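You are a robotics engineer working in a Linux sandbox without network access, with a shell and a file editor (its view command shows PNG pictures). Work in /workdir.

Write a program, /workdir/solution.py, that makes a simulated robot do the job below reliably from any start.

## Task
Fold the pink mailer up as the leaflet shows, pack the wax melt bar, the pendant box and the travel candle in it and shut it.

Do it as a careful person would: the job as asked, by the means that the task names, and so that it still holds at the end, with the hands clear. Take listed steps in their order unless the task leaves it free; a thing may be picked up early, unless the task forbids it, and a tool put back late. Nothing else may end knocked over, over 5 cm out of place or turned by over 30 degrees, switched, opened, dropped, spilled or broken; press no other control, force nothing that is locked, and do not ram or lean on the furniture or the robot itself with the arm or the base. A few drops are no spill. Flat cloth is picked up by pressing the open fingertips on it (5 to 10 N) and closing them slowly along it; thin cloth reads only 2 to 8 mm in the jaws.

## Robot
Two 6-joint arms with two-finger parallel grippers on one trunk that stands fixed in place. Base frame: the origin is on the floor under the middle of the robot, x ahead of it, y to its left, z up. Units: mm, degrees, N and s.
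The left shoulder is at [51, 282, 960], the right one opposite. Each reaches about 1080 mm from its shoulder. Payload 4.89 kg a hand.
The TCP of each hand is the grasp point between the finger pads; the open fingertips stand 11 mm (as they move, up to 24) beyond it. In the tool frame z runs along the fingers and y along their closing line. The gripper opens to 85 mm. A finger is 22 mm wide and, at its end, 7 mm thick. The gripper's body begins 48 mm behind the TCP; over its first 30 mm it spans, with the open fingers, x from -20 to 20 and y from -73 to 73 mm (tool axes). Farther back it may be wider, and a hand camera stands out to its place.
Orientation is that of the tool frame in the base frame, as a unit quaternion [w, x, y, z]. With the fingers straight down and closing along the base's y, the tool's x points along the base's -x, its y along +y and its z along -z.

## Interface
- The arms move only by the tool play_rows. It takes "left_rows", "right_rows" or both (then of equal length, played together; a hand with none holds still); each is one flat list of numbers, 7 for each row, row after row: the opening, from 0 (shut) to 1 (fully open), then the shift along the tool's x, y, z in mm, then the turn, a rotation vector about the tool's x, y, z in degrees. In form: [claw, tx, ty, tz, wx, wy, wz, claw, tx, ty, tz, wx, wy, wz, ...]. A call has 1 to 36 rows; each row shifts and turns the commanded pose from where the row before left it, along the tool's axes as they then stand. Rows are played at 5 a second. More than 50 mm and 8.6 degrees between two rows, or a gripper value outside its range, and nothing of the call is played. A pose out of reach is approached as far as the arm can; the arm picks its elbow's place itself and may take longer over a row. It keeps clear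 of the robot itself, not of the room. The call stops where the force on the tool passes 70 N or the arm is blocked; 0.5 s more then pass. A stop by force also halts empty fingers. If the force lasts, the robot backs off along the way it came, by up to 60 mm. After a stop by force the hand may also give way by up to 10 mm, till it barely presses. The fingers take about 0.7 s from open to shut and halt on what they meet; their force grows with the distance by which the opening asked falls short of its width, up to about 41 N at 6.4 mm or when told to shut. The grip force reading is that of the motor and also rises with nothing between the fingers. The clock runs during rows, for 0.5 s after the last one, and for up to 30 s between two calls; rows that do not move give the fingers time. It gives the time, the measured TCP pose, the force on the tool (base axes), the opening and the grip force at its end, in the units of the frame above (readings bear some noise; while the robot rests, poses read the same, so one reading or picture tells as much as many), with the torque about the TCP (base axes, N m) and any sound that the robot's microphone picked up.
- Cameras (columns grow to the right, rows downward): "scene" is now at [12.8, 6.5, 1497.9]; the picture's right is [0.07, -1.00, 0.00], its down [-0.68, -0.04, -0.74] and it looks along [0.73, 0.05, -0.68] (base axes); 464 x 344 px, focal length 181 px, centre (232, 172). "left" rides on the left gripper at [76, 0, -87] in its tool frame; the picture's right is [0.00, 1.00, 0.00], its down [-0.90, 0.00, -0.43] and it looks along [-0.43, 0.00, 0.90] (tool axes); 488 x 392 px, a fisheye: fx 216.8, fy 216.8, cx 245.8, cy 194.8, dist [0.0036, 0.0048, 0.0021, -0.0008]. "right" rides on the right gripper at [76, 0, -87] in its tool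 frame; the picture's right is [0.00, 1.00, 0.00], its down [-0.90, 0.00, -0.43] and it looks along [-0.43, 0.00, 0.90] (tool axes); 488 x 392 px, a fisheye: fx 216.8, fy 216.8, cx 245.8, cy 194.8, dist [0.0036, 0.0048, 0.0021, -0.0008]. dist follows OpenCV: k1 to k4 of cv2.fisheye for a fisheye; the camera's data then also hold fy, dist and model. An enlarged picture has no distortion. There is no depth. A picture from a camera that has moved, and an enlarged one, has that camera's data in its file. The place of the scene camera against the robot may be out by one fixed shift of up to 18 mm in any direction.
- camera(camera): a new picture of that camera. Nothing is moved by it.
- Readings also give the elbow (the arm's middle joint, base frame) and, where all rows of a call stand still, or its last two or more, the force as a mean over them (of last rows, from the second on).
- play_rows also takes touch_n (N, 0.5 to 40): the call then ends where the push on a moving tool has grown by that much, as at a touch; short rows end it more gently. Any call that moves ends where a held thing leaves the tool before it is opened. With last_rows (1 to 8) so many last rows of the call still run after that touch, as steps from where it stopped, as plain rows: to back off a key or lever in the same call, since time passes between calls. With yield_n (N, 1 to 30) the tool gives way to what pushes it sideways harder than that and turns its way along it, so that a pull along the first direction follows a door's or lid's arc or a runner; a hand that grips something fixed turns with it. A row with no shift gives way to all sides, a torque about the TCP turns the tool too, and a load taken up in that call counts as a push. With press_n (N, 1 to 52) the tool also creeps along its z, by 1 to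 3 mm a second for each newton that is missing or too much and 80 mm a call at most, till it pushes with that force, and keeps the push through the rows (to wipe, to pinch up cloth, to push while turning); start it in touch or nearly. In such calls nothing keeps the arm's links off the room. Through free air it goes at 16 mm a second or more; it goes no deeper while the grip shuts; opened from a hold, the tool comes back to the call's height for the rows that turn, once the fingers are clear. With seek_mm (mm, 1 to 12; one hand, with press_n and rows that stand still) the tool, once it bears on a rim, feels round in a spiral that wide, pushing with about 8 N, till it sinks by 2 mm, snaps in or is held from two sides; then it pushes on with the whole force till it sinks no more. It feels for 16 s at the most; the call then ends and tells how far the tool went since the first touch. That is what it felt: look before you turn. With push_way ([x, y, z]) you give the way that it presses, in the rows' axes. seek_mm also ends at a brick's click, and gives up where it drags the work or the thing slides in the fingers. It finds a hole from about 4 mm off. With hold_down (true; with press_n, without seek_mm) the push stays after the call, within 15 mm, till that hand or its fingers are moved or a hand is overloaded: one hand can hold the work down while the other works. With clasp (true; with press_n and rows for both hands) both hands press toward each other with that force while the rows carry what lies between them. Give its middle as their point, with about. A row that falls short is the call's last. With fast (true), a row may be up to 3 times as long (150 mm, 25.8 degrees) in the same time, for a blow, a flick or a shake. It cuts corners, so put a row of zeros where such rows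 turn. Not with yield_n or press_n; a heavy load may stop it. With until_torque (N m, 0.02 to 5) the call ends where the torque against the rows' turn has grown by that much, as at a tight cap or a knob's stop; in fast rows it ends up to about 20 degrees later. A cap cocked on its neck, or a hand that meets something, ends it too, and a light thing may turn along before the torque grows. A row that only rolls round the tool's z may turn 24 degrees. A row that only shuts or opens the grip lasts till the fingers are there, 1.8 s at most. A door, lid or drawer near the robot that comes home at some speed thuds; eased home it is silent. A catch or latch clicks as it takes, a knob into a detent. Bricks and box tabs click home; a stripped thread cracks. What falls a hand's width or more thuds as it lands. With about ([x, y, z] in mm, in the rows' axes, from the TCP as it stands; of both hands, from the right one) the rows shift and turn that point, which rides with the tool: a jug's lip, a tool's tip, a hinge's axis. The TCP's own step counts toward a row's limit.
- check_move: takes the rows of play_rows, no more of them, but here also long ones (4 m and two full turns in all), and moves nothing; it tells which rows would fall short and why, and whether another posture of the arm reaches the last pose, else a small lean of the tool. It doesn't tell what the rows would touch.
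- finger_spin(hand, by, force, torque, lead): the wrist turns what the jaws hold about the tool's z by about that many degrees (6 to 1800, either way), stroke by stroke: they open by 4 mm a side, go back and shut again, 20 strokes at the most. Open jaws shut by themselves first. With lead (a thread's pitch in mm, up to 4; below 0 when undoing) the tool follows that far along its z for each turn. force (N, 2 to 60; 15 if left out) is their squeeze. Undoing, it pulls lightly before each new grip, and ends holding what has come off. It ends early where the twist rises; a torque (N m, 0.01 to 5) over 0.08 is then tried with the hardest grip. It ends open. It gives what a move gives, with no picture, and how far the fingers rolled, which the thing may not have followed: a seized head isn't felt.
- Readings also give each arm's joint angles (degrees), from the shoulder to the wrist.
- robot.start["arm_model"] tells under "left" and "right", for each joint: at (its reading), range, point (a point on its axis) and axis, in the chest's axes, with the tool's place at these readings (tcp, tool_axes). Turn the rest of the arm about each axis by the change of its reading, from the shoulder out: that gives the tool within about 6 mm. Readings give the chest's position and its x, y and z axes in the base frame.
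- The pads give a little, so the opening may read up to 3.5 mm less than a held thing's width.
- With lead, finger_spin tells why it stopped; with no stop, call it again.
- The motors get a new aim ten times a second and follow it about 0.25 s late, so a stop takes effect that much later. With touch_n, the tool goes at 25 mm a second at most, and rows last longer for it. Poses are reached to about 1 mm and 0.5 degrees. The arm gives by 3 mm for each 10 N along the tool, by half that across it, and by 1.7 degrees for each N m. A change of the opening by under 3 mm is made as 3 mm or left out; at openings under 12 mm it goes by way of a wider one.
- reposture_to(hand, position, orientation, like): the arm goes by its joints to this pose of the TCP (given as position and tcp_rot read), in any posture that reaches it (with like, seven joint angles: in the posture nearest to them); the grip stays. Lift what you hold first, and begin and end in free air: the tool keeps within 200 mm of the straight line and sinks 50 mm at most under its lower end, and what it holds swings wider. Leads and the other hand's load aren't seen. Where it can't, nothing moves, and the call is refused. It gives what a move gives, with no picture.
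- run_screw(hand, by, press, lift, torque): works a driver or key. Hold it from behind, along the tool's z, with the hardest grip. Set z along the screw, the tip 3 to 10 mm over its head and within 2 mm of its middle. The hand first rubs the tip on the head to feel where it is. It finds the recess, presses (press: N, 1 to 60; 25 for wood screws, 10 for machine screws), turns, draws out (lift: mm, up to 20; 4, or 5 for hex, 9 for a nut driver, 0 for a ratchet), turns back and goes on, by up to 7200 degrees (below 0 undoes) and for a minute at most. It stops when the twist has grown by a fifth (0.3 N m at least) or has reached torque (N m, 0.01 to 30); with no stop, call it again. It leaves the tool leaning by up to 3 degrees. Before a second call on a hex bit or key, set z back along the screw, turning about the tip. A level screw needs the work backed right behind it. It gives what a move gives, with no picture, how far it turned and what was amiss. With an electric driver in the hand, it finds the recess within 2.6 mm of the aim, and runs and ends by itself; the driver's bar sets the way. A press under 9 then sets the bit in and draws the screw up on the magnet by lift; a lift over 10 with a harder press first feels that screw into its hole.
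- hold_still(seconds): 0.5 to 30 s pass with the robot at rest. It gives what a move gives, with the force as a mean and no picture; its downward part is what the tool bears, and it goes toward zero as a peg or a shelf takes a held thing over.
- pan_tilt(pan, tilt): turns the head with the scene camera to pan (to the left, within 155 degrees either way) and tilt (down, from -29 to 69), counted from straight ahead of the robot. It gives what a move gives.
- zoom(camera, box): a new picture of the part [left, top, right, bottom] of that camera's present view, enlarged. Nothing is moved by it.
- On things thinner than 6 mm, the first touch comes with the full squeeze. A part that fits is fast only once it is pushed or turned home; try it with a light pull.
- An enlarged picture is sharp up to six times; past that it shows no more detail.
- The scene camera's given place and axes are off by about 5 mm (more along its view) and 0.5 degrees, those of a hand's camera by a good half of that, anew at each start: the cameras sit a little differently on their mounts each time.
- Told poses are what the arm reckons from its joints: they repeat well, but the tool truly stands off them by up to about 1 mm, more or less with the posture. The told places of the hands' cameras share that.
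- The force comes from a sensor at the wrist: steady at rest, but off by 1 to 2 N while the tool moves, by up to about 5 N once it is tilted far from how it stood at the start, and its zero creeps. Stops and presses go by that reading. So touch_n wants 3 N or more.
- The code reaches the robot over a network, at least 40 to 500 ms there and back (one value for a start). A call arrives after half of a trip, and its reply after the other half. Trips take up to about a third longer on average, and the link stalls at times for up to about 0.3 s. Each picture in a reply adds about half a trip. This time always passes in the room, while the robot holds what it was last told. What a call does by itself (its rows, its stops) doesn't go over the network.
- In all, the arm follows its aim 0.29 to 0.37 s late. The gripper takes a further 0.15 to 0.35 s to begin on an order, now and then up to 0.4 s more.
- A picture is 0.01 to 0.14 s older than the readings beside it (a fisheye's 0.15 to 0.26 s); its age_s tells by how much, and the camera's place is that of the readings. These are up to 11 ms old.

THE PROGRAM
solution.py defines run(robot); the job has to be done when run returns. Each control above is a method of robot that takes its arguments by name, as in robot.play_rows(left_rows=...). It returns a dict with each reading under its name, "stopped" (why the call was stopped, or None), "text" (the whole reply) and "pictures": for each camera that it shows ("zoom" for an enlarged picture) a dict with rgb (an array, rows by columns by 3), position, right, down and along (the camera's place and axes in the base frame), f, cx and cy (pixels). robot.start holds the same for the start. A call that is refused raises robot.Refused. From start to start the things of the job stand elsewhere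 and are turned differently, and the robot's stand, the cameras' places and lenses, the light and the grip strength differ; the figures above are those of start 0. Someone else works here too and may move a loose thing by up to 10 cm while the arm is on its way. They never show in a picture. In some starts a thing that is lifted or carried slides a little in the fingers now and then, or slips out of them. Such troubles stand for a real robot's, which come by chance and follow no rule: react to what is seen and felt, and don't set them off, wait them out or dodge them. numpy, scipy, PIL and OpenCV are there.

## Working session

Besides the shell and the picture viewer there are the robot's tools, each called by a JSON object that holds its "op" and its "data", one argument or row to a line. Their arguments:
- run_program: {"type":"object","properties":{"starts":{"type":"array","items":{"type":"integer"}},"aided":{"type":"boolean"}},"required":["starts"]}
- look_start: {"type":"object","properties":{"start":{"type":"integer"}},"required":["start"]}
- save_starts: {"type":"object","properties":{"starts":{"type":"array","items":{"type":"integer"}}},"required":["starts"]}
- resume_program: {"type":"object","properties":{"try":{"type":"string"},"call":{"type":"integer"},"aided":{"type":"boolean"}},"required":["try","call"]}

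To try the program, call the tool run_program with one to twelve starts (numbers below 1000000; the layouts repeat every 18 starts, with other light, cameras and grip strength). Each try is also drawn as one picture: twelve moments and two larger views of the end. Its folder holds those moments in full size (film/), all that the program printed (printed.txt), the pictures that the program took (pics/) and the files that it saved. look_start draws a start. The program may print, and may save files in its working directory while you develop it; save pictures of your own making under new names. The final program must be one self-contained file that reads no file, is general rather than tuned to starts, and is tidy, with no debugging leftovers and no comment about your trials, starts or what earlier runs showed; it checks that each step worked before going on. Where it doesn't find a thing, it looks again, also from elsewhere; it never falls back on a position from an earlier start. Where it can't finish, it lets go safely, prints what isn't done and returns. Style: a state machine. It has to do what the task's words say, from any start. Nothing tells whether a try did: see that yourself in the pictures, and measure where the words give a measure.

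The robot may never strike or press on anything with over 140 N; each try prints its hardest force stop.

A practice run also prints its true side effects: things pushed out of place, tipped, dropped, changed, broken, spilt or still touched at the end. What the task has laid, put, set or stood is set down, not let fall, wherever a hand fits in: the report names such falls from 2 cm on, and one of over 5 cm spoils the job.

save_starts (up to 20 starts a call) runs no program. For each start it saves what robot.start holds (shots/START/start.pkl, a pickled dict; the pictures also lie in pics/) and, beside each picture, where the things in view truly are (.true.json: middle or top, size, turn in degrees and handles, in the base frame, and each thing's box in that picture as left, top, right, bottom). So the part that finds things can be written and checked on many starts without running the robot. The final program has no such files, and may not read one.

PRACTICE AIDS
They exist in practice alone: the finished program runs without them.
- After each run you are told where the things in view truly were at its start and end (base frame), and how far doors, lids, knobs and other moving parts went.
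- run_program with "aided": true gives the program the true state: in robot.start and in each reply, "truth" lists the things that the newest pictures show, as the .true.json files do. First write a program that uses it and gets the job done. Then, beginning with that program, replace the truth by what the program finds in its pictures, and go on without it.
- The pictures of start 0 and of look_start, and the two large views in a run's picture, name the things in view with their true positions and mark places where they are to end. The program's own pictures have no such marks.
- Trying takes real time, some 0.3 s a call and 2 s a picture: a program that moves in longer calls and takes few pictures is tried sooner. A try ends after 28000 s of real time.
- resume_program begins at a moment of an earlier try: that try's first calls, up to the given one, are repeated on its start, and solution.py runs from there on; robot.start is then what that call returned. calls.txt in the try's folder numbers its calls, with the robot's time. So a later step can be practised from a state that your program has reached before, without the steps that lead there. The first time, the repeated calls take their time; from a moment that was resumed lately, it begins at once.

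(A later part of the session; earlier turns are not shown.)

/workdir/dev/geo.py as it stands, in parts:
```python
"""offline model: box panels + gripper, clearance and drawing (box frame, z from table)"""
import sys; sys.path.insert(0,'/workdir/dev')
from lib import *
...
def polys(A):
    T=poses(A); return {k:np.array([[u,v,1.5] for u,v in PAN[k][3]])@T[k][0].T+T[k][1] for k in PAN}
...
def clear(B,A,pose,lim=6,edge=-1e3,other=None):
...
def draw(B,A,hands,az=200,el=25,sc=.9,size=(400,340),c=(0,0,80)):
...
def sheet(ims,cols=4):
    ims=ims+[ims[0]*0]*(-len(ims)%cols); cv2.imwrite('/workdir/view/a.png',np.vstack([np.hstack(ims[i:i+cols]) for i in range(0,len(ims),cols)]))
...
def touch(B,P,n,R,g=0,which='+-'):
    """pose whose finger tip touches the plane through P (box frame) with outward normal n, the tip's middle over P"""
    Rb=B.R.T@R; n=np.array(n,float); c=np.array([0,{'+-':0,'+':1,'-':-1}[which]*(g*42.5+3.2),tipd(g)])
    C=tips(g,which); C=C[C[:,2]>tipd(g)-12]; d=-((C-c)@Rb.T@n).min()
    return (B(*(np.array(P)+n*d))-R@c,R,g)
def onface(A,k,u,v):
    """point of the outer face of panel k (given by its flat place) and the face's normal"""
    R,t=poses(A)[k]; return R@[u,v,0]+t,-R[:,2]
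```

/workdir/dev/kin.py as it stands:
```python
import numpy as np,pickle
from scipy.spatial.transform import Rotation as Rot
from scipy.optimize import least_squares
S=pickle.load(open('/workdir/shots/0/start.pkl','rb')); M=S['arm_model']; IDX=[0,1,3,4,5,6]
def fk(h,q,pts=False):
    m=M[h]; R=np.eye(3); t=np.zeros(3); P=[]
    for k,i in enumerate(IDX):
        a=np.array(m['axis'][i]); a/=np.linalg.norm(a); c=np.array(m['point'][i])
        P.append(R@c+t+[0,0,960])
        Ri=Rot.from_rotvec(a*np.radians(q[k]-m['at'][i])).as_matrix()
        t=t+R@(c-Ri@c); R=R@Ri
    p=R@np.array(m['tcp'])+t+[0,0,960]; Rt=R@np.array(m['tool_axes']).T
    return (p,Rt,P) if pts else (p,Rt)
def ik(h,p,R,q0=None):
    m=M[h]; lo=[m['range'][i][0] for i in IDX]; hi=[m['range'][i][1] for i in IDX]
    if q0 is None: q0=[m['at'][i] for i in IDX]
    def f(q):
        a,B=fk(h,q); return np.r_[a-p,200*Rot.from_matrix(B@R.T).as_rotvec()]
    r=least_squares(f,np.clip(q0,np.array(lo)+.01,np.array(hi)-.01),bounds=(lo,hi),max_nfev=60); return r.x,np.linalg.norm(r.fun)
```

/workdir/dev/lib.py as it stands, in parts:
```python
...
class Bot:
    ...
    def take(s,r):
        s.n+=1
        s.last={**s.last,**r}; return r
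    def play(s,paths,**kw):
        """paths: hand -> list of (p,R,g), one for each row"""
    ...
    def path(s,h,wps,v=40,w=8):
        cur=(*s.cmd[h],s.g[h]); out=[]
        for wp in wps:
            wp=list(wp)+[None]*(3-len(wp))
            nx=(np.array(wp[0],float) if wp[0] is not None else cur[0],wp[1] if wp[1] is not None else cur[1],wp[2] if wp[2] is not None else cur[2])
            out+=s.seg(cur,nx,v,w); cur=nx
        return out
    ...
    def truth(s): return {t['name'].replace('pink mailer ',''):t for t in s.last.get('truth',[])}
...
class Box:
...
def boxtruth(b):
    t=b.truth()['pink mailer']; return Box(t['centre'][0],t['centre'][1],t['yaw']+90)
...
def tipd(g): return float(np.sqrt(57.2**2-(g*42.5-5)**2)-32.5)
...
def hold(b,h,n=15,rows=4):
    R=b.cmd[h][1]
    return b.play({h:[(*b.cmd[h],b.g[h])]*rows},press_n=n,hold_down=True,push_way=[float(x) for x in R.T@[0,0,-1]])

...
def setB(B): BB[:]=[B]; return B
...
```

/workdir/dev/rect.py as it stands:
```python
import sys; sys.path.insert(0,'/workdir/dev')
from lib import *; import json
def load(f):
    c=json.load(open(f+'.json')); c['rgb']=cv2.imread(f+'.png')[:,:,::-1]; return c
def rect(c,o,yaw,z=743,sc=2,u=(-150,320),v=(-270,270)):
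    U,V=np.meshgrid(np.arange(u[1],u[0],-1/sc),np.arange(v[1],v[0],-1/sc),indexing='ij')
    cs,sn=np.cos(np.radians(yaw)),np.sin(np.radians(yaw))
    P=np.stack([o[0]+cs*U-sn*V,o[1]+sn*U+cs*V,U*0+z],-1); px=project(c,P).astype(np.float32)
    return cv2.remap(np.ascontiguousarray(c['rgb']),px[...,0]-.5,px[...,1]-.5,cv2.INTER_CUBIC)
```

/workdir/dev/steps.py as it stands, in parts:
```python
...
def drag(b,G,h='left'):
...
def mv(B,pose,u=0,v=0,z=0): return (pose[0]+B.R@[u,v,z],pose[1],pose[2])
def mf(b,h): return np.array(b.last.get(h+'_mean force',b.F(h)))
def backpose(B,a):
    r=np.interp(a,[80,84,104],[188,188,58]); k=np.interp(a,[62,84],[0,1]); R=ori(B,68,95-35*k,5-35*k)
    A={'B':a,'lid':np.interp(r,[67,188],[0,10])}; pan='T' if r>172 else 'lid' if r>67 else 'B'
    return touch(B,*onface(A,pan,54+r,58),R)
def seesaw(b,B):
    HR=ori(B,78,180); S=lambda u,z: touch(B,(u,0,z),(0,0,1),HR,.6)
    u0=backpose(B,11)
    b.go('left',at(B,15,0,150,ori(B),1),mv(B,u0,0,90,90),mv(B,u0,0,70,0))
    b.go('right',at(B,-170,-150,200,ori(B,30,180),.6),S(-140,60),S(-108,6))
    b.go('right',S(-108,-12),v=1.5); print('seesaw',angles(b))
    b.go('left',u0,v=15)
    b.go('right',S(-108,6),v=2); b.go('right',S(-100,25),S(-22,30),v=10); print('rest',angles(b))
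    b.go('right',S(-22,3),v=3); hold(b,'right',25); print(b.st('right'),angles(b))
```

{"op": "run_program", "data": {
  "starts": [0],
  "aided": true
}}

```text
start 0: the program ran to its end; ended at 88 s after 34 calls; force stops 0; side effects: order mailer is still touched; picture: runs/018_start0/film.png
truly, at the start (base frame, mm): pink mailer middle [772.0, 156.0, 741.0], turned -88.0 degrees; wax melt bar middle [1012.0, -197.0, 752.0], turned -73.0 degrees; pink mailer inside top [776.0, 156.0, 743.0], turned -88.0 degrees; pendant box middle [929.0, -217.0, 752.0], turned -80.0 degrees; travel candle middle [847.0, -237.0, 752.0], turned -70.0 degrees; pink mailer left front ear middle [681.0, 266.0, 741.0], turned to -0.0 degrees (shut 90.0, open 0.0); pink mailer front wall middle [685.0, 153.0, 741.0], turned to 0.0 degrees (shut 90.0, open 0.0); pink mailer left outer wall middle [767.0, 284.0, 741.0], turned to -0.0 degrees (shut 90.0, open 0.0); pink mailer left wall top middle [765.0, 321.0, 741.0], turned to 0.0 degrees (shut 90.0, open 0.0); pink mailer left inner wall middle [764.0, 358.0, 741.0], turned to 0.0 degrees (shut 90.0, open 0.0); pink mailer right front ear middle [691.0, 39.0, 741.0], turned to -0.0 degrees (shut 90.0, open 0.0); pink mailer left back ear middle [854.0, 274.0, 741.0], turned to 0.0 degrees (shut 90.0, open 0.0); pink mailer back wall middle [860.0, 160.0, 741.0], turned to -0.0 degrees (shut 90.0, open 0.0); pink mailer right outer wall middle [778.0, 29.0, 741.0], turned to -0.0 degrees (shut 90.0, open 0.0); pink mailer right wall top middle [779.0, -8.0, 741.0], turned to 0.0 degrees (shut 90.0, open 0.0)
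truly, at the end (base frame, mm): pink mailer middle [665.0, 188.0, 741.0], turned -90.0 degrees; wax melt bar middle [1012.0, -197.0, 752.0], turned -73.0 degrees; pink mailer inside top [669.0, 188.0, 743.0], turned -90.0 degrees; pendant box middle [929.0, -217.0, 752.0], turned -80.0 degrees; travel candle middle [847.0, -237.0, 752.0], turned -70.0 degrees; pink mailer front wall middle [577.0, 188.0, 742.0], turned to 0.9 degrees (shut 90.0, open 0.0); pink mailer left back ear middle [723.0, 302.0, 774.0], turned to -1.1 degrees (shut 90.0, open 0.0); pink mailer left lid wing middle [730.0, 295.0, 861.0], turned to 0.0 degrees (shut 90.0, open 0.0); pink mailer back wall middle [722.0, 188.0, 776.0], turned to 84.4 degrees (shut 90.0, open 0.0); pink mailer lid middle [730.0, 188.0, 861.0], turned to 0.9 degrees (shut 90.0, open 0.0); pink mailer left front ear middle [578.0, 302.0, 742.0], turned to 0.0 degrees (shut 90.0, open 0.0); pink mailer right front ear middle [578.0, 74.0, 742.0], turned to 0.0 degrees (shut 90.0, open 0.0); pink mailer left outer wall middle [665.0, 315.0, 742.0], turned to 0.0 degrees (shut 90.0, open 0.0); pink mailer right outer wall middle [664.0, 60.0, 742.0], turned to 0.0 degrees (shut 90.0, open 0.0); pink mailer left wall top middle [665.0, 353.0, 742.0], turned to -0.0 degrees (shut 90.0, open 0.0); pink mailer right back ear middle [725.0, 74.0, 774.0], turned to -8.3 degrees (shut 90.0, open 0.0)
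truly, parts that move: pink mailer left front ear turns from 90 (shut) to 0 (open) degrees: -0 at the start, -0 to -0 on the way, 0 at the end; pink mailer front wall turns from 90 (shut) to 0 (open) degrees: 0 at the start, -3.2 to 0.9 on the way, 0.9 at the end; pink mailer left outer wall turns from 90 (shut) to 0 (open) degrees: -0 at the start, -0 to -0 on the way, 0 at the end; pink mailer left wall top turns from 90 (shut) to 0 (open) degrees: 0 at the start, 0 to 0 on the way, -0 at the end; pink mailer left inner wall turns from 90 (shut) to 0 (open) degrees: 0 at the start, 0 to 0 on the way, 0 at the end; pink mailer right front ear turns from 90 (shut) to 0 (open) degrees: -0 at the start, -0 to -0 on the way, 0 at the end; pink mailer left back ear turns from 90 (shut) to 0 (open) degrees: 0 at the start, -13.3 to 0 on the way, -1.1 at the end; pink mailer back wall turns from 90 (shut) to 0 (open) degrees: -0 at the start, -0.4 to 143.6 on the way, 84.4 at the end
  stopped: stopped in row 1 (left hand): the held thing left the tool; the commanded pose is now the measured one
dragged [667. 188. 740.] 0.0
calls 10
seesaw LFE=0 RFE=0 LBE=0 F=-3 LO=0 RO=0 LT=0 RT=-0 lid=-0 LW=0 T=0 @[663.0, 188.0, 759.0] -90.0 t16
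rest LFE=0 RFE=0 LBE=0 RBE=0 F=-2 B=-0 LO=-0 RO=0 lid=0 LW=0 T=0 @[665.0, 188.0, 754.0] -90.0 t12
r tip[-21.4  -0.1  15.4] F[ 5.  -5.5 23.2] LFE=0 RFE=0 LBE=0 F=1 B=13 LO=0 RO=0 RT=-0 lid=9 LW=0 T=0 @[666.0, 187.0, 741.0] -91.0 t0
s0 LFE=0 RFE=0 LBE=0 F=1 B=13 LO=0 RO=0 RT=-0 lid=9 LW=0 T=0 @[666.0, 187.0, 741.0] -91.0 t0
60 [ 1.  -1.3  1. ] [ 5.1 -5.6 25.6] LFE=0 RFE=0 LBE=0 RBE=0 F=1 B=61 LO=0 RO=0 lid=10 LW=0 T=1 @[666.0, 187.0, 741.0] -91.0 t0
100 [ 1.  -1.7  2. ] [ 5.  -5.6 25.7] LFE=0 RFE=0 LBE=0 F=1 B=99 LO=0 RO=0 LT=0 lid=4 LW=0 T=1 @[666.0, 187.0, 741.0] -91.0 t0
120 [ 2.2 -2.   0.6] [ 4.7 -5.8 25.5] LFE=0 RFE=0 LBE=0 RBE=0 F=1 B=118 LO=0 RO=0 LT=0 lid=1 LW=0 @[666.0, 187.0, 741.0] -91.0 t0
130 [ 2.1 -1.7  0.8] [ 5.1 -5.7 25.5] LFE=0 RFE=0 LBE=0 F=1 B=129 LO=0 RO=0 LT=0 lid=1 LW=0 RW=0 @[666.0, 187.0, 741.0] -91.0 t0
140 [ 3.8 -3.4  2.8] [ 4.7 -5.8 25.5] LFE=0 RFE=0 LBE=-4 F=1 B=137 LO=0 LT=0 lid=1 LW=0 RW=0 T=1 @[666.0, 187.0, 741.0] -91.0 t0
145 [ 6.4 -2.2  4.3] [ 3.9 -5.9 25.5] LFE=0 RFE=0 LBE=-13 F=1 B=142 LO=0 LT=-0 lid=1 LW=0 RW=0 T=1 @[665.0, 188.0, 741.0] -91.0 t0
150 [10.4 -2.9 10.5] [ 3.1 -6.2 25.5] LFE=0 RFE=0 LBE=-12 F=1 B=143 LO=0 LT=-0 lid=1 LW=0 RW=0 T=1 @[665.0, 188.0, 741.0] -90.0 t0
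155 [17.  -5.  27.5] [ 3.3 -5.5 25. ] LFE=0 RFE=0 LBE=-12 F=1 B=144 LO=0 LT=-0 lid=1 LW=0 RW=0 T=1 @[665.0, 188.0, 741.0] -90.0 t0
s1 LFE=0 RFE=0 LBE=-12 F=1 B=144 LO=0 LT=-0 lid=1 LW=0 RW=0 T=1 @[665.0, 188.0, 741.0] -90.0 t0
  SHORT left [-2.6  1.3 -5.1] 1.0 clock: 84.5 left_position: [723.1, 266.1, 803.9] left_tcp_rot: [-0.151, 0.213, 0.797, -0.545] left_contact_force: [-1.2, -2.7, -1.7] left_torque: [-0.22, -0.03, 0.02] left_finger_gap: 0.0 left_grip_force: 32.3 left_joint angles: [-12.9, 61.4, 0.0, 56
s3 LFE=0 RFE=0 LBE=-1 RBE=-8 F=1 B=84 LO=0 RO=0 LT=-0 lid=1 LW=0 @[665.0, 188.0, 741.0] -90.0 t0
```

```bash
cd /workdir
cat > /tmp/r.py <<'E'
import sys; sys.path.insert(0,'/workdir/dev')
from rect import *
from geo import polys
out={}
for s in range(18):
    c=load(f'/workdir/shots/{s}/pics/000_scene'); T=json.load(open(f'/workdir/shots/{s}/pics/000_scene.true.json')); T=T if isinstance(T,list) else T['things']
    t=[x for x in T if x['name']=='pink mailer'][0]; B=Box(*t['centre'][:2],t['yaw']+90)
    im=rect(c,(0,0),0,z=741,sc=.5,u=(500,1150),v=(-300,600)).astype(np.float32)
    pink=((im[...,0]-im[...,1])/(im[...,0]+20)>.1)&(im[...,2]>im[...,1]-3)
    m=np.zeros(pink.shape,np.uint8)
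    for P in polys({}).values(): cv2.fillPoly(m,[np.int32([[(600-q[1])*.5,(1150-q[0])*.5] for q in (B(*p) for p in P)])],1)
    best=max(((np.roll(m,(a,d),(0,1))==pink)[150:].sum(),a,d) for a in range(-14,15) for d in range(-14,15))
    g=cv2.GaussianBlur(np.log(im.mean(2)+10),(0,0),1); gy=g[:-2]-g[2:]; Y=600-np.arange(450)*2.; sel=(Y>-150)&(Y<450)
    sc,x0,k=max((gy[np.int32(np.round((1150-(x0+k*(Y[sel]-200)))*.5))-1,np.where(sel)[0]].mean(),x0,k) for x0 in range(570,660,1) for k in np.arange(-.08,.08,.005))
    out[tuple(t['centre'][:2])]=(x0+2*best[1],round(float(-np.degrees(np.arctan(k))),1)); print(s,t['centre'][:2],best[1:],out[tuple(t['centre'][:2])])
open('/workdir/dev/edges.py','w').write('EDGE='+repr(out))
E
python3 /tmp/r.py
```

```text
0 [772.0, 156.0] (-4, -10) (600, -0.0)
1 [778.0, 92.0] (-6, -3) (606, 0.6)
2 [756.0, 175.0] (-7, -3) (603, -0.6)
3 [744.0, 253.0] (-10, -6) (595, 0.3)
4 [757.0, 226.0] (-4, 1) (609, -0.3)
5 [728.0, 232.0] (-8, -10) (589, 0.6)
6 [789.0, 186.0] (-9, -7) (603, -0.3)
7 [735.0, 146.0] (-7, -11) (605, -0.0)
8 [742.0, 244.0] (-3, -1) (598, -0.0)
9 [754.0, 175.0] (-6, 1) (603, -0.3)
10 [768.0, 226.0] (-14, -14) (568, -0.0)
11 [747.0, 59.0] (3, -7) (602, -0.0)
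12 [772.0, 235.0] (-1, -7) (601, -0.0)
13 [732.0, 306.0] (-8, -6) (598, -0.3)
14 [738.0, 163.0] (8, -3) (605, -0.6)
15 [773.0, 167.0] (2, -2) (603, -0.0)
16 [768.0, 235.0] (-12, -4) (598, 0.3)
17 [733.0, 248.0] (-11, -7) (593, -0.9)
```

```bash
cd /workdir && python3 - <<'E'
s=open('dev/steps.py').read()
a=s.index('def backpose'); e=s.index('def seesaw')
s=s[:a]+'''def backpose(B,a):
    r=np.interp(a,[80,84,104],[188,188,58]); k=np.interp(a,[62,84],[0,1]); j=np.interp(a,[104,134],[0,1]); R=ori(B,68-33*j,95-35*k-15*j,5-35*k)
    A={'B':a,'lid':np.interp(r,[67,188],[0,10])}; pan='T' if r>172 else 'lid' if r>67 else 'B'
    return touch(B,*onface(A,pan,54+r,58-38*j),R)
'''+s[e:]
open('dev/steps.py','w').write(s)
E
cat > solution.py <<'E'
import sys; sys.path.insert(0,'/workdir/dev')
from steps import *
def ang(b,*K):
    T=b.truth(); N={v:k for k,v in SH.items()}; return ' '.join(f"{k}={T[N[k]]['now']:.0f}" for k in K if N[k] in T)
def run(robot):
    b=Bot(robot); B=setB(boxtruth(b))
    b.go('left',at(B,15,0,100,ori(B),1))
    B=drag(b,Box(664,200,0))
    seesaw(b,B); F0=b.F('left'); a0=11
    for a1 in (60,104,134,142,148,154,160):
        b.play({'left':[backpose(B,a) for a in np.linspace(a0,a1,int((a1-a0)/2)+2)]+[backpose(B,a1)]*3}); a0=a1
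        if a1==104: b.pic('scene')
        f=np.linalg.norm(mf(b,'left')-F0); print(a1,round(f,1),ang(b,'B','LBE','RBE','lid'))
        if f>25: break
    b.take(robot.hold_still(seconds=8)); print(ang(b,'B','LBE','RBE','lid'))
    b.play({'left':[backpose(B,a) for a in np.arange(a1,103,-3)]})
    b.go('left',mv(B,b.cmd['left']+(0,),40,0,0),v=5); print(ang(b,'B','LBE','RBE','lid'))
E
cat > /tmp/t.py <<'E'
import sys; sys.path.insert(0,'/workdir/dev')
from steps import *
import kin
B=Box(672,200,0); q=None
for a in (100,104,110,120,130,140,150,160):
    P=backpose(B,a); p,R,g=P; q,e=kin.ik('left',p,R,q); print(a,q,round(e,1),clear(B,{'B':a,'LBE':np.interp(a,[135,155],[0,-65])},P,lim=12))
E
python3 /tmp/t.py
```

```text
100 [-13.6  59.8  54.4  54.6  47.8 -68.5] 0.0 B:pad+=10.9 lid:pad-=-0.6 LW:pad+=8.5
104 [-13.6  61.8  54.5  56.7  47.8 -68.5] 0.0 B:pad+=0.0 lid:pad-=0.8 LW:pad+=10.9
110 [-11.8  58.3  58.5  64.6  51.4 -61.3] 0.0 B:pad+=0.0 lid:pad-=1.2
120 [ -8.5  52.9  65.1  76.7  57.9 -50.8] 0.0 B:pad+=0.0 lid:pad-=1.5
130 [ -4.8  48.1  71.7  88.5  64.8 -42. ] 0.0 B:pad+=-0.0 lid:pad-=1.3
140 [ -3.3  46.   75.7  94.1  67.6 -38.9] 0.0 B:pad+=0.0 lid:pad+=1.5
150 [ -3.3  45.8  77.6  95.8  67.6 -38.9] 0.0 B:pad+=0.0 lid:pad+=1.9
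160 [ -3.4  45.9  79.1  97.3  67.6 -38.9] 0.0 B:pad+=0.0 lid:pad+=2.0 LBE:kn2+=10.7
```

{"op": "run_program", "data": {
  "starts": [1,2,18],
  "aided": true
}}

```text
start 1: the program ran to its end; ended at 100 s after 32 calls; force stops 0; side effects: order mailer is still touched; picture: runs/019_start1/film.png
truly, at the start (base frame, mm): pink mailer middle [778.0, 92.0, 741.0], turned -69.0 degrees; wax melt bar middle [710.0, -276.0, 752.0], turned 110.0 degrees; pink mailer inside top [782.0, 94.0, 743.0], turned -69.0 degrees; pendant box middle [791.0, -251.0, 752.0], turned 103.0 degrees; travel candle middle [872.0, -225.0, 752.0], turned 113.0 degrees; order tray middle [791.0, -251.0, 745.0], turned 107.0 degrees; pink mailer left front ear middle [656.0, 167.0, 741.0], turned to -0.0 degrees (shut 90.0, open 0.0); pink mailer left wall top middle [718.0, 246.0, 741.0], turned to 0.0 degrees (shut 90.0, open 0.0); pink mailer front wall middle [696.0, 60.0, 741.0], turned to 0.0 degrees (shut 90.0, open 0.0); pink mailer left inner wall middle [704.0, 280.0, 741.0], turned to 0.0 degrees (shut 90.0, open 0.0); pink mailer left outer wall middle [731.0, 211.0, 741.0], turned to -0.0 degrees (shut 90.0, open 0.0); pink mailer right front ear middle [739.0, -45.0, 741.0], turned to -0.0 degrees (shut 90.0, open 0.0); pink mailer left back ear middle [817.0, 230.0, 741.0], turned to 0.0 degrees (shut 90.0, open 0.0); pink mailer right inner wall middle [852.0, -95.0, 741.0], turned to 0.0 degrees (shut 90.0, open 0.0)
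truly, at the end (base frame, mm): pink mailer middle [663.0, 197.0, 741.0], turned -90.0 degrees; wax melt bar middle [710.0, -276.0, 752.0], turned 110.0 degrees; pink mailer inside top [667.0, 197.0, 743.0], turned -90.0 degrees; pendant box middle [791.0, -251.0, 752.0], turned 103.0 degrees; travel candle middle [872.0, -225.0, 752.0], turned 113.0 degrees; pink mailer front wall middle [575.0, 196.0, 742.0], turned to 0.1 degrees (shut 90.0, open 0.0); pink mailer left back ear middle [727.0, 307.0, 775.0], turned to -33.1 degrees (shut 90.0, open 0.0); pink mailer left lid wing middle [708.0, 304.0, 861.0], turned to 0.0 degrees (shut 90.0, open 0.0); pink mailer back wall middle [715.0, 197.0, 776.0], turned to 93.9 degrees (shut 90.0, open 0.0); pink mailer lid middle [709.0, 197.0, 862.0], turned to -0.1 degrees (shut 90.0, open 0.0); pink mailer right front ear middle [577.0, 82.0, 742.0], turned to 0.0 degrees (shut 90.0, open 0.0); pink mailer left front ear middle [575.0, 310.0, 742.0], turned to 0.0 degrees (shut 90.0, open 0.0); pink mailer left outer wall middle [662.0, 324.0, 742.0], turned to 0.0 degrees (shut 90.0, open 0.0); pink mailer right outer wall middle [664.0, 69.0, 741.0], turned to 0.0 degrees (shut 90.0, open 0.0); pink mailer left wall top middle [662.0, 362.0, 742.0], turned to 0.0 degrees (shut 90.0, open 0.0); pink mailer right back ear middle [729.0, 88.0, 775.0], turned to -33.1 degrees (shut 90.0, open 0.0)
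truly, parts that move: pink mailer left front ear turns from 90 (shut) to 0 (open) degrees: -0 at the start, -0 to -0 on the way, 0 at the end; pink mailer left wall top turns from 90 (shut) to 0 (open) degrees: 0 at the start, 0 to 0 on the way, 0 at the end; pink mailer front wall turns from 90 (shut) to 0 (open) degrees: 0 at the start, -3.1 to 0.2 on the way, 0.1 at the end; pink mailer left inner wall turns from 90 (shut) to 0 (open) degrees: 0 at the start, 0 to 0 on the way, -0 at the end; pink mailer left outer wall turns from 90 (shut) to 0 (open) degrees: -0 at the start, -0 to -0 on the way, 0 at the end; pink mailer right front ear turns from 90 (shut) to 0 (open) degrees: -0 at the start, -0 to -0 on the way, 0 at the end; pink mailer left back ear turns from 90 (shut) to 0 (open) degrees: 0 at the start, -59.8 to 0 on the way, -33.1 at the end; pink mailer right inner wall turns from 90 (shut) to 0 (open) degrees: 0 at the start, 0 to 0 on the way, 0 at the end
dragged [665. 197. 740.] 1.0
seesaw LFE=0 RFE=0 LBE=0 F=-3 LO=0 RO=0 LT=0 RT=0 lid=0 LW=0 T=-0 @[663.0, 197.0, 755.0] -89.0 t13
rest LFE=0 RFE=0 LBE=0 RBE=0 F=-2 B=-0 LO=-0 RO=0 lid=0 LW=0 T=0 @[663.0, 197.0, 754.0] -89.0 t12
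r tip[-21.7  -0.4  13. ] F[ 2.7  0.4 22.9] LFE=0 RFE=0 LBE=0 RBE=0 F=0 B=13 LO=0 RO=0 lid=9 LW=0 T=0 @[663.0, 197.0, 741.0] -90.0 t0
60 1.9 B=61 LBE=0 RBE=0 lid=10
104 5.8 B=103 LBE=0 RBE=0 lid=1
134 4.5 B=131 LBE=0 RBE=0 lid=2
142 7.8 B=138 LBE=-5 lid=2
148 10.2 B=142 LBE=-16 lid=2
154 13.2 B=147 LBE=-28 RBE=-28 lid=2
160 13.4 B=155 LBE=-58 RBE=-58 lid=-3
B=155 LBE=-60 RBE=-60 lid=-4
B=94 LBE=-33 RBE=-33 lid=-0

start 2: the program ran to its end; ended at 84 s after 28 calls; force stops 0; side effects: order mailer is still touched; picture: runs/019_start2/film.png
truly, at the start (base frame, mm): pink mailer middle [756.0, 175.0, 741.0], turned -93.0 degrees; wax melt bar middle [774.0, -315.0, 752.0], turned -165.0 degrees; pink mailer inside top [760.0, 175.0, 743.0], turned -93.0 degrees; pendant box middle [757.0, -232.0, 752.0], turned -172.0 degrees; travel candle middle [739.0, -149.0, 752.0], turned -162.0 degrees; order tray middle [757.0, -232.0, 745.0], turned -168.0 degrees; pink mailer left front ear middle [676.0, 294.0, 741.0], turned to -0.0 degrees (shut 90.0, open 0.0); pink mailer front wall middle [669.0, 180.0, 741.0], turned to 0.0 degrees (shut 90.0, open 0.0); yellow rainbow t-shirt middle [994.0, -399.0, 773.0], its own corners (two of the hem, then the upper outer ends) [[928.0, -402.0, 741.0], [984.0, -404.0, 741.0], [1022.0, -497.0, 741.0], [937.0, -321.0, 746.0]], the middle of its top edge [1077.0, -405.0, 742.0], 20% lying open; pink mailer left outer wall middle [763.0, 302.0, 741.0], turned to -0.0 degrees (shut 90.0, open 0.0); pink mailer left wall top middle [766.0, 340.0, 741.0], turned to 0.0 degrees (shut 90.0, open 0.0); pink mailer left inner wall middle [768.0, 376.0, 741.0], turned to 0.0 degrees (shut 90.0, open 0.0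); pink mailer right front ear middle [663.0, 66.0, 741.0], turned to -0.0 degrees (shut 90.0, open 0.0); pink mailer left back ear middle [849.0, 284.0, 741.0], turned to 0.0 degrees (shut 90.0, open 0.0); pink mailer back wall middle [844.0, 170.0, 741.0], turned to -0.0 degrees (shut 90.0, open 0.0); pink mailer right outer wall middle [749.0, 48.0, 741.0], turned to -0.0 degrees (shut 90.0, open 0.0)
truly, at the end (base frame, mm): pink mailer middle [663.0, 199.0, 741.0], turned -92.0 degrees; wax melt bar middle [774.0, -315.0, 752.0], turned -165.0 degrees; pink mailer inside top [667.0, 198.0, 743.0], turned -92.0 degrees; pendant box middle [757.0, -232.0, 752.0], turned -172.0 degrees; travel candle middle [739.0, -149.0, 752.0], turned -162.0 degrees; pink mailer front wall middle [575.0, 201.0, 741.0], turned to -0.1 degrees (shut 90.0, open 0.0); pink mailer left back ear middle [731.0, 307.0, 775.0], turned to -33.7 degrees (shut 90.0, open 0.0); pink mailer left lid wing middle [711.0, 304.0, 861.0], turned to 0.0 degrees (shut 90.0, open 0.0); pink mailer back wall middle [714.0, 197.0, 776.0], turned to 94.2 degrees (shut 90.0, open 0.0); pink mailer lid middle [708.0, 197.0, 862.0], turned to -0.1 degrees (shut 90.0, open 0.0); pink mailer right front ear middle [573.0, 87.0, 741.0], turned to 0.0 degrees (shut 90.0, open 0.0); pink mailer left front ear middle [579.0, 315.0, 741.0], turned to 0.0 degrees (shut 90.0, open 0.0); pink mailer left outer wall middle [666.0, 326.0, 741.0], turned to 0.0 degrees (shut 90.0, open 0.0); pink mailer right outer wall middle [659.0, 71.0, 741.0], turned to 0.0 degrees (shut 90.0, open 0.0); pink mailer left wall top middle [667.0, 363.0, 742.0], turned to -0.0 degrees (shut 90.0, open 0.0); pink mailer right back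 ear middle [725.0, 87.0, 775.0], turned to -33.7 degrees (shut 90.0, open 0.0)
truly, parts that move: pink mailer left front ear turns from 90 (shut) to 0 (open) degrees: -0 at the start, -0 to -0 on the way, 0 at the end; pink mailer front wall turns from 90 (shut) to 0 (open) degrees: 0 at the start, -3 to 0 on the way, -0.1 at the end; pink mailer left outer wall turns from 90 (shut) to 0 (open) degrees: -0 at the start, -0 to -0 on the way, 0 at the end; pink mailer left wall top turns from 90 (shut) to 0 (open) degrees: 0 at the start, 0 to 0 on the way, -0 at the end; pink mailer left inner wall turns from 90 (shut) to 0 (open) degrees: 0 at the start, 0 to 0 on the way, 0 at the end; pink mailer right front ear turns from 90 (shut) to 0 (open) degrees: -0 at the start, -0 to -0 on the way, 0 at the end; pink mailer left back ear turns from 90 (shut) to 0 (open) degrees: 0 at the start, -60.8 to 0 on the way, -33.7 at the end; pink mailer back wall turns from 90 (shut) to 0 (open) degrees: -0 at the start, -0.3 to 155.8 on the way, 94.2 at the end
dragged [664. 199. 740.] -1.0
seesaw LFE=0 RFE=0 LBE=0 F=-3 LO=0 RO=0 LT=0 RT=0 lid=-0 LW=0 T=0 @[662.0, 199.0, 756.0] -91.0 t14
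rest LFE=0 RFE=0 LBE=0 RBE=0 F=-2 B=-0 LO=-0 RO=0 lid=0 LW=0 T=0 @[662.0, 199.0, 754.0] -91.0 t12
r tip[-20.5  -0.4  13.1] F[ 6.1  0.4 23.2] LFE=0 RFE=0 LBE=0 RBE=0 F=-0 B=13 LO=-0 RO=0 lid=9 LW=0 T=0 @[663.0, 199.0, 741.0] -92.0 t0
60 2.0 B=61 LBE=0 RBE=0 lid=10
104 5.1 B=103 LBE=0 RBE=0 lid=1
134 5.1 B=132 LBE=0 RBE=0 lid=2
142 8.2 B=139 LBE=-7 lid=2
148 11.0 B=143 LBE=-18 RBE=-18 lid=2
154 13.8 B=149 LBE=-34 RBE=-34 lid=2
160 12.8 B=155 LBE=-59 RBE=-59 lid=-3
B=156 LBE=-61 RBE=-61 lid=-4
B=94 LBE=-34 RBE=-34 lid=-0

start 18: the program ran to its end; ended at 87 s after 28 calls; force stops 0; side effects: order mailer is still touched; picture: runs/019_start18/film.png
truly, at the start (base frame, mm): pink mailer middle [772.0, 156.0, 741.0], turned -88.0 degrees; wax melt bar middle [1012.0, -197.0, 752.0], turned -73.0 degrees; pink mailer inside top [776.0, 156.0, 743.0], turned -88.0 degrees; pendant box middle [929.0, -217.0, 752.0], turned -80.0 degrees; travel candle middle [847.0, -237.0, 752.0], turned -70.0 degrees; pink mailer front wall middle [685.0, 152.0, 741.0], turned to 0.0 degrees (shut 90.0, open 0.0); pink mailer left front ear middle [681.0, 266.0, 741.0], turned to -0.0 degrees (shut 90.0, open 0.0); pink mailer right front ear middle [691.0, 39.0, 741.0], turned to -0.0 degrees (shut 90.0, open 0.0); order tray middle [929.0, -217.0, 745.0], turned -76.0 degrees; pink mailer left outer wall middle [767.0, 284.0, 741.0], turned to -0.0 degrees (shut 90.0, open 0.0); pink mailer left wall top middle [765.0, 321.0, 741.0], turned to 0.0 degrees (shut 90.0, open 0.0); yellow rainbow t-shirt middle [994.0, -449.0, 773.0], its own corners (two of the hem, then the upper outer ends) [[928.0, -452.0, 741.0], [984.0, -454.0, 741.0], [1022.0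, -548.0, 741.0], [936.0, -371.0, 746.0]], the middle of its top edge [1077.0, -455.0, 742.0], 20% lying open; pink mailer right inner wall middle [781.0, -45.0, 741.0], turned to 0.0 degrees (shut 90.0, open 0.0); pink mailer left inner wall middle [764.0, 358.0, 741.0], turned to 0.0 degrees (shut 90.0, open 0.0); pink mailer right outer wall middle [778.0, 29.0, 741.0], turned to -0.0 degrees (shut 90.0, open 0.0); pink mailer right wall top middle [779.0, -9.0, 741.0], turned to 0.0 degrees (shut 90.0, open 0.0)
truly, at the end (base frame, mm): pink mailer middle [664.0, 198.0, 741.0], turned -91.0 degrees; wax melt bar middle [1012.0, -197.0, 752.0], turned -73.0 degrees; pink mailer inside top [668.0, 198.0, 743.0], turned -91.0 degrees; pendant box middle [929.0, -217.0, 752.0], turned -80.0 degrees; travel candle middle [847.0, -237.0, 752.0], turned -70.0 degrees; pink mailer front wall middle [576.0, 199.0, 742.0], turned to 0.2 degrees (shut 90.0, open 0.0); pink mailer left back ear middle [730.0, 307.0, 775.0], turned to -33.6 degrees (shut 90.0, open 0.0); pink mailer left lid wing middle [710.0, 304.0, 861.0], turned to 0.0 degrees (shut 90.0, open 0.0); pink mailer back wall middle [715.0, 197.0, 776.0], turned to 94.1 degrees (shut 90.0, open 0.0); pink mailer lid middle [709.0, 197.0, 862.0], turned to -0.1 degrees (shut 90.0, open 0.0); pink mailer left front ear middle [578.0, 313.0, 742.0], turned to 0.0 degrees (shut 90.0, open 0.0); pink mailer right front ear middle [576.0, 85.0, 742.0], turned to 0.0 degrees (shut 90.0, open 0.0); pink mailer left outer wall middle [665.0, 325.0, 741.0], turned to 0.0 degrees (shut 90.0, open 0.0); pink mailer right outer wall middle [662.0, 70.0, 741.0], turned to 0.0 degrees (shut 90.0, open 0.0); pink mailer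 left wall top middle [665.0, 363.0, 742.0], turned to 0.0 degrees (shut 90.0, open 0.0); pink mailer right back ear middle [727.0, 87.0, 775.0], turned to -33.6 degrees (shut 90.0, open 0.0)
truly, parts that move: pink mailer front wall turns from 90 (shut) to 0 (open) degrees: 0 at the start, -3.2 to 0.2 on the way, 0.2 at the end; pink mailer left front ear turns from 90 (shut) to 0 (open) degrees: -0 at the start, -0 to -0 on the way, 0 at the end; pink mailer right front ear turns from 90 (shut) to 0 (open) degrees: -0 at the start, -0 to -0 on the way, 0 at the end; pink mailer left outer wall turns from 90 (shut) to 0 (open) degrees: -0 at the start, -0 to -0 on the way, 0 at the end; pink mailer left wall top turns from 90 (shut) to 0 (open) degrees: 0 at the start, 0 to 0 on the way, 0 at the end; pink mailer right inner wall turns from 90 (shut) to 0 (open) degrees: 0 at the start, 0 to 0 on the way, 0 at the end; pink mailer left inner wall turns from 90 (shut) to 0 (open) degrees: 0 at the start, 0 to 0 on the way, 0 at the end; pink mailer right outer wall turns from 90 (shut) to 0 (open) degrees: -0 at the start, -0 to -0 on the way, 0 at the end
dragged [665. 198. 740.] 0.0
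seesaw LFE=0 RFE=0 LBE=0 F=-3 LO=0 RO=0 LT=0 RT=0 lid=0 LW=0 T=0 @[663.0, 198.0, 754.0] -90.0 t12
rest LFE=0 RFE=0 LBE=0 RBE=0 F=-2 B=-0 LO=-0 RO=0 lid=0 LW=0 T=0 @[663.0, 198.0, 754.0] -90.0 t12
r tip[-22.4  -0.1  13.5] F[ 0.3 -0.3 23.5] LFE=0 RFE=0 LBE=0 F=0 B=14 LO=0 RO=0 LT=0 lid=9 LW=0 T=0 @[664.0, 198.0, 741.0] -91.0 t0
60 2.2 B=61 LBE=0 RBE=0 lid=10
104 2.8 B=103 LBE=0 RBE=0 lid=1
134 3.3 B=132 LBE=0 RBE=0 lid=2
142 6.3 B=138 LBE=-6 lid=2
148 7.7 B=143 LBE=-17 lid=2
154 9.9 B=147 LBE=-28 RBE=-28 lid=2
160 9.3 B=155 LBE=-58 RBE=-58 lid=-3
B=156 LBE=-61 RBE=-61 lid=-4
B=94 LBE=-34 RBE=-34 lid=-0
```

```bash
cd /workdir
cat >> dev/steps.py <<'E'
def ang(b,*K):
    T=b.truth(); N={v:k for k,v in SH.items()}; return ' '.join(f"{k}={T[N[k]]['now']:.0f}" for k in K if N[k] in T)
HAND={1:'left',-1:'right'}
def so(B,s,lean,to,roll):
    """ori for the left hand (s=1), mirrored for the right (s=-1)"""
    return ori(B,lean,to*s,roll*s)
def wallgrip(B,s,a=90,g=0,v=48,r=36,back=0):
    """pinch on the front wall folded by a"""
    T=rot(B.R[:,1],a-90); c=B(-54,0,1.5); R=T@so(B,s,25,90,-90); tip=c+T@B.R@[0,s*v,r]
    return (tip-R[:,2]*(tipd(0)+back),R,g)
def earpose(B,s,back,f,z=24,r=36):
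    A={'F':90,'B':91}; k=('L' if s>0 else 'R')+('BE' if back else 'FE'); A[k]=f
    if back: R=so(B,s,np.interp(f,[0,40,100,150],[50,48,28,14]),np.interp(f,[-45,0,45,100,150],[42,70,95,115,150]),np.interp(f,[-45,45],[-130,-90]))
    else: R=so(B,s,np.interp(f,[0,90,160],[14,14,12]),np.interp(f,[0,90,160],[130,90,40]),-90)
    return touch(B,*onface(A,k,(54+z-1.5)*(1 if back else -1),s*(89.5+r)),R)
def sidepose(B,s,t,g=0):
    """t: sum of the three creases' angles"""
    S='L' if s>0 else 'R'; o=min(90,t*.87); e=t-o
    A={S+'O':o,S+'T':min(e/2,90),S+'I':e/2}
    R=rot(B.R[:,0],-s*np.interp(t,[90,150,200,235],[0,15,15,0]))@ori(B,np.interp(t,[15,70,150,200],[84,45,20,10]),180)
    return touch(B,*onface(A,S+'I',np.interp(t,[15,70],[-30,-4]),s*np.interp(t,[150,180,225],[214,207,219])),R,g,'+-' if g==0 else '-' if s>0 else '+'),A
E
cat > /tmp/t.py <<'E'
import sys; sys.path.insert(0,'/workdir/dev')
from steps import *
import kin
B=Box(664,200,0); q=None; ims=[]
for s in (1,-1):
  for a in (0,45,90):
    p,R,g=wallgrip(B,s,a); q,e=kin.ik(HAND[s],p,R); print('grip',s,a,q,round(e,1))
H=wallgrip(B,-1); A0={'F':90,'B':91,'lid':-17}
for back in (1,0):
  for f in (-45,-20,0,30,60,90,120,140,160):
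    if f<0 and not back: continue
    P=earpose(B,1,back,f); A={**A0,('LBE' if back else 'LFE'):f}
    if not back: A['LBE']=95
    q,e=kin.ik('left',*P[:2]); q2,e2=kin.ik('right',*earpose(B,-1,back,f)[:2]); print(back,f,round(e),round(e2),q2,clear(B,A,P,lim=14,other=H))
    if f in(-20,90,160): ims.append(draw(B,A,[P,H],az=130,el=25,sc=.8))
for t in (-5,15,40,70,100,125,150,165,180,195,210,225):
    P,A=sidepose(B,1,t,0 if t<140 else .6); A={**A0,**A,'LFE':90,'LBE':90}
    q,e=kin.ik('left',*P[:2]); q2,e2=kin.ik('right',*sidepose(B,-1,t,0 if t<140 else .6)[0][:2]); print(t,round(e),round(e2),q2,clear(B,A,P,lim=12,other=H,edge=-15))
    if t in(15,70,125,150,180,210,225): ims.append(draw(B,A,[P,H],az=170,el=15,sc=.9))
sheet(ims)
E
python3 /tmp/t.py
```

```text
grip 1 0 [ -20.2   75.6  128.9  273.    38.5 -106.2] 58.1
grip 1 45 [ -12.4   44.4  141.7  226.    56.6 -100.5] 0.0
grip 1 90 [ -7.9  27.7 114.7 138.8  65.2 -98.7] 0.0
grip -1 0 [ 44.8  81.7  84.  255.7 109.8 -90. ] 0.0
grip -1 45 [ 39.   52.6 102.9 205.6  94.3 -63.5] 0.0
grip -1 90 [ 29.1  46.6  84.  143.4  68.3 -58.5] 0.0
1 -45 0 9 [  15.6   87.1    2.    59.1   48.9 -124.9] LBE:back-=0.0
1 -20 0 0 [  13.6   67.4   45.4   91.7   43.6 -114.5] LBE:back-=-0.0
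1 0 0 0 [  12.6   59.8   64.9  116.    40.6 -101.4] LBE:back-=-0.0
1 30 0 0 [ 13.3  54.4  82.6 148.1  42.5 -78.4] LBE:pad-=0.0 LO:pad-=12.3
1 60 0 0 [ 17.4  50.9  89.6 162.9  54.3 -65.3] LBE:pad-=-0.0 LO:pad-=12.6
1 90 0 0 [ 23.2  48.9  88.3 160.3  68.2 -62.3] LBE:pad-=-0.0 LW:kn2+=4.5 LO:pad-=13.8
1 120 0 0 [ 28.8  49.4  82.5 152.9  81.7 -59.7] LBE:pad+=-0.0 LW:kn2+=10.3 F:kn2-=11.7 LFE:kn2-=9.7
1 140 0 0 [ 31.6  51.6  75.1 143.4  88.4 -58.2] LBE:pad+=-0.0 B:kn1+=11.8 lid:kn2+=8.0 LW:kn2+=6.4 F:kn2-=14.0
1 160 0 0 [ 32.6  53.9  68.9 136.8  90.6 -57.5] LBE:back+=0.0 B:kn1+=3.8 lid:kn2+=-1.5 LW:kn2+=-1.5
0 0 0 0 [ 30.3  41.3  94.2 148.7  85.3 -59.1] LFE:back+=-0.0
0 30 0 0 [ 28.2  42.6  91.  145.1  82.  -61. ] LFE:back+=0.0
0 60 0 0 [ 27.2  45.   85.4 139.6  79.4 -62. ] LFE:pad+=0.0
0 90 0 0 [ 27.3  47.9  78.8 133.2  77.6 -62. ] LFE:pad+=0.0 LBE:back+=12.9 F:kn1-=9.4
0 120 0 0 [ 28.3  51.2  70.5 123.2  77.  -61.6] LFE:pad-=-0.0 LBE:back+=2.1 lid:kn2+=9.7 LW:kn2+=7.7 F:kn1-=9.9
0 140 0 0 [ 29.4  53.2  65.4 117.2  77.5 -60.7] LFE:back-=0.0 LBE:kn1+=2.7 lid:kn2+=8.8 LW:kn2+=7.9 F:kn1-=7.3
0 160 0 0 [ 30.8  54.9  61.3 112.2  78.7 -59.6] LFE:back-=-0.0 LBE:kn1+=8.0 lid:kn2+=13.1 LW:kn2+=12.9 F:kn1-=1.8
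-5 39 0 [ 37.6  79.9  91.  253.3 127.4   4.6] LI:pad+=-1.5
15 34 0 [ 37.5  74.8  95.1 252.3 127.3   4.6] LI:pad-=-1.4
40 0 0 [ 36.4  56.8 105.3 223.5 122.9  16.5] LI:back-=-1.5
70 0 0 [ 35.5  41.6 100.3 181.1 114.3  26.8] LI:back-=-1.5
100 0 0 [ 37.4  40.7  89.5 161.1 109.   32.9] LI:back-=-0.0
125 0 0 [ 36.   41.4  85.  154.   99.5  35.8] LI:pad-=-0.0
150 0 0 [ 31.9  42.2  86.1 153.   88.5  34.9] LI:pad-=-0.0
165 0 0 [ 31.5  43.6  84.1 150.   86.7  34.4] LO:pad+=7.1 LT:pad+=7.1 LI:pad-=0.0
180 0 0 [ 30.9  44.7  82.6 147.1  84.8  33.6] LFE:pad+=11.0 LO:pad+=6.3 LT:pad+=7.7 LI:pad-=-0.0
195 0 0 [ 30.6  46.4  80.3 143.8  83.   33.1] LFE:pad+=6.0 LBE:pad+=7.3 LO:pad+=2.0 LT:pad+=6.5 LI:pad-=0.0
210 0 0 [ 31.7  48.1  77.  139.3  86.3  33.1] LFE:pad+=6.1 LBE:pad+=6.7 LO:pad+=2.1 LT:pad+=7.1 LI:pad-=-0.0
225 0 0 [ 33.3  50.1  73.3 134.1  91.9  33.5] LFE:pad+=10.2 LBE:pad+=10.4 LO:pad+=6.2 LT:pad+=8.8 LI:pad-=0.0
```

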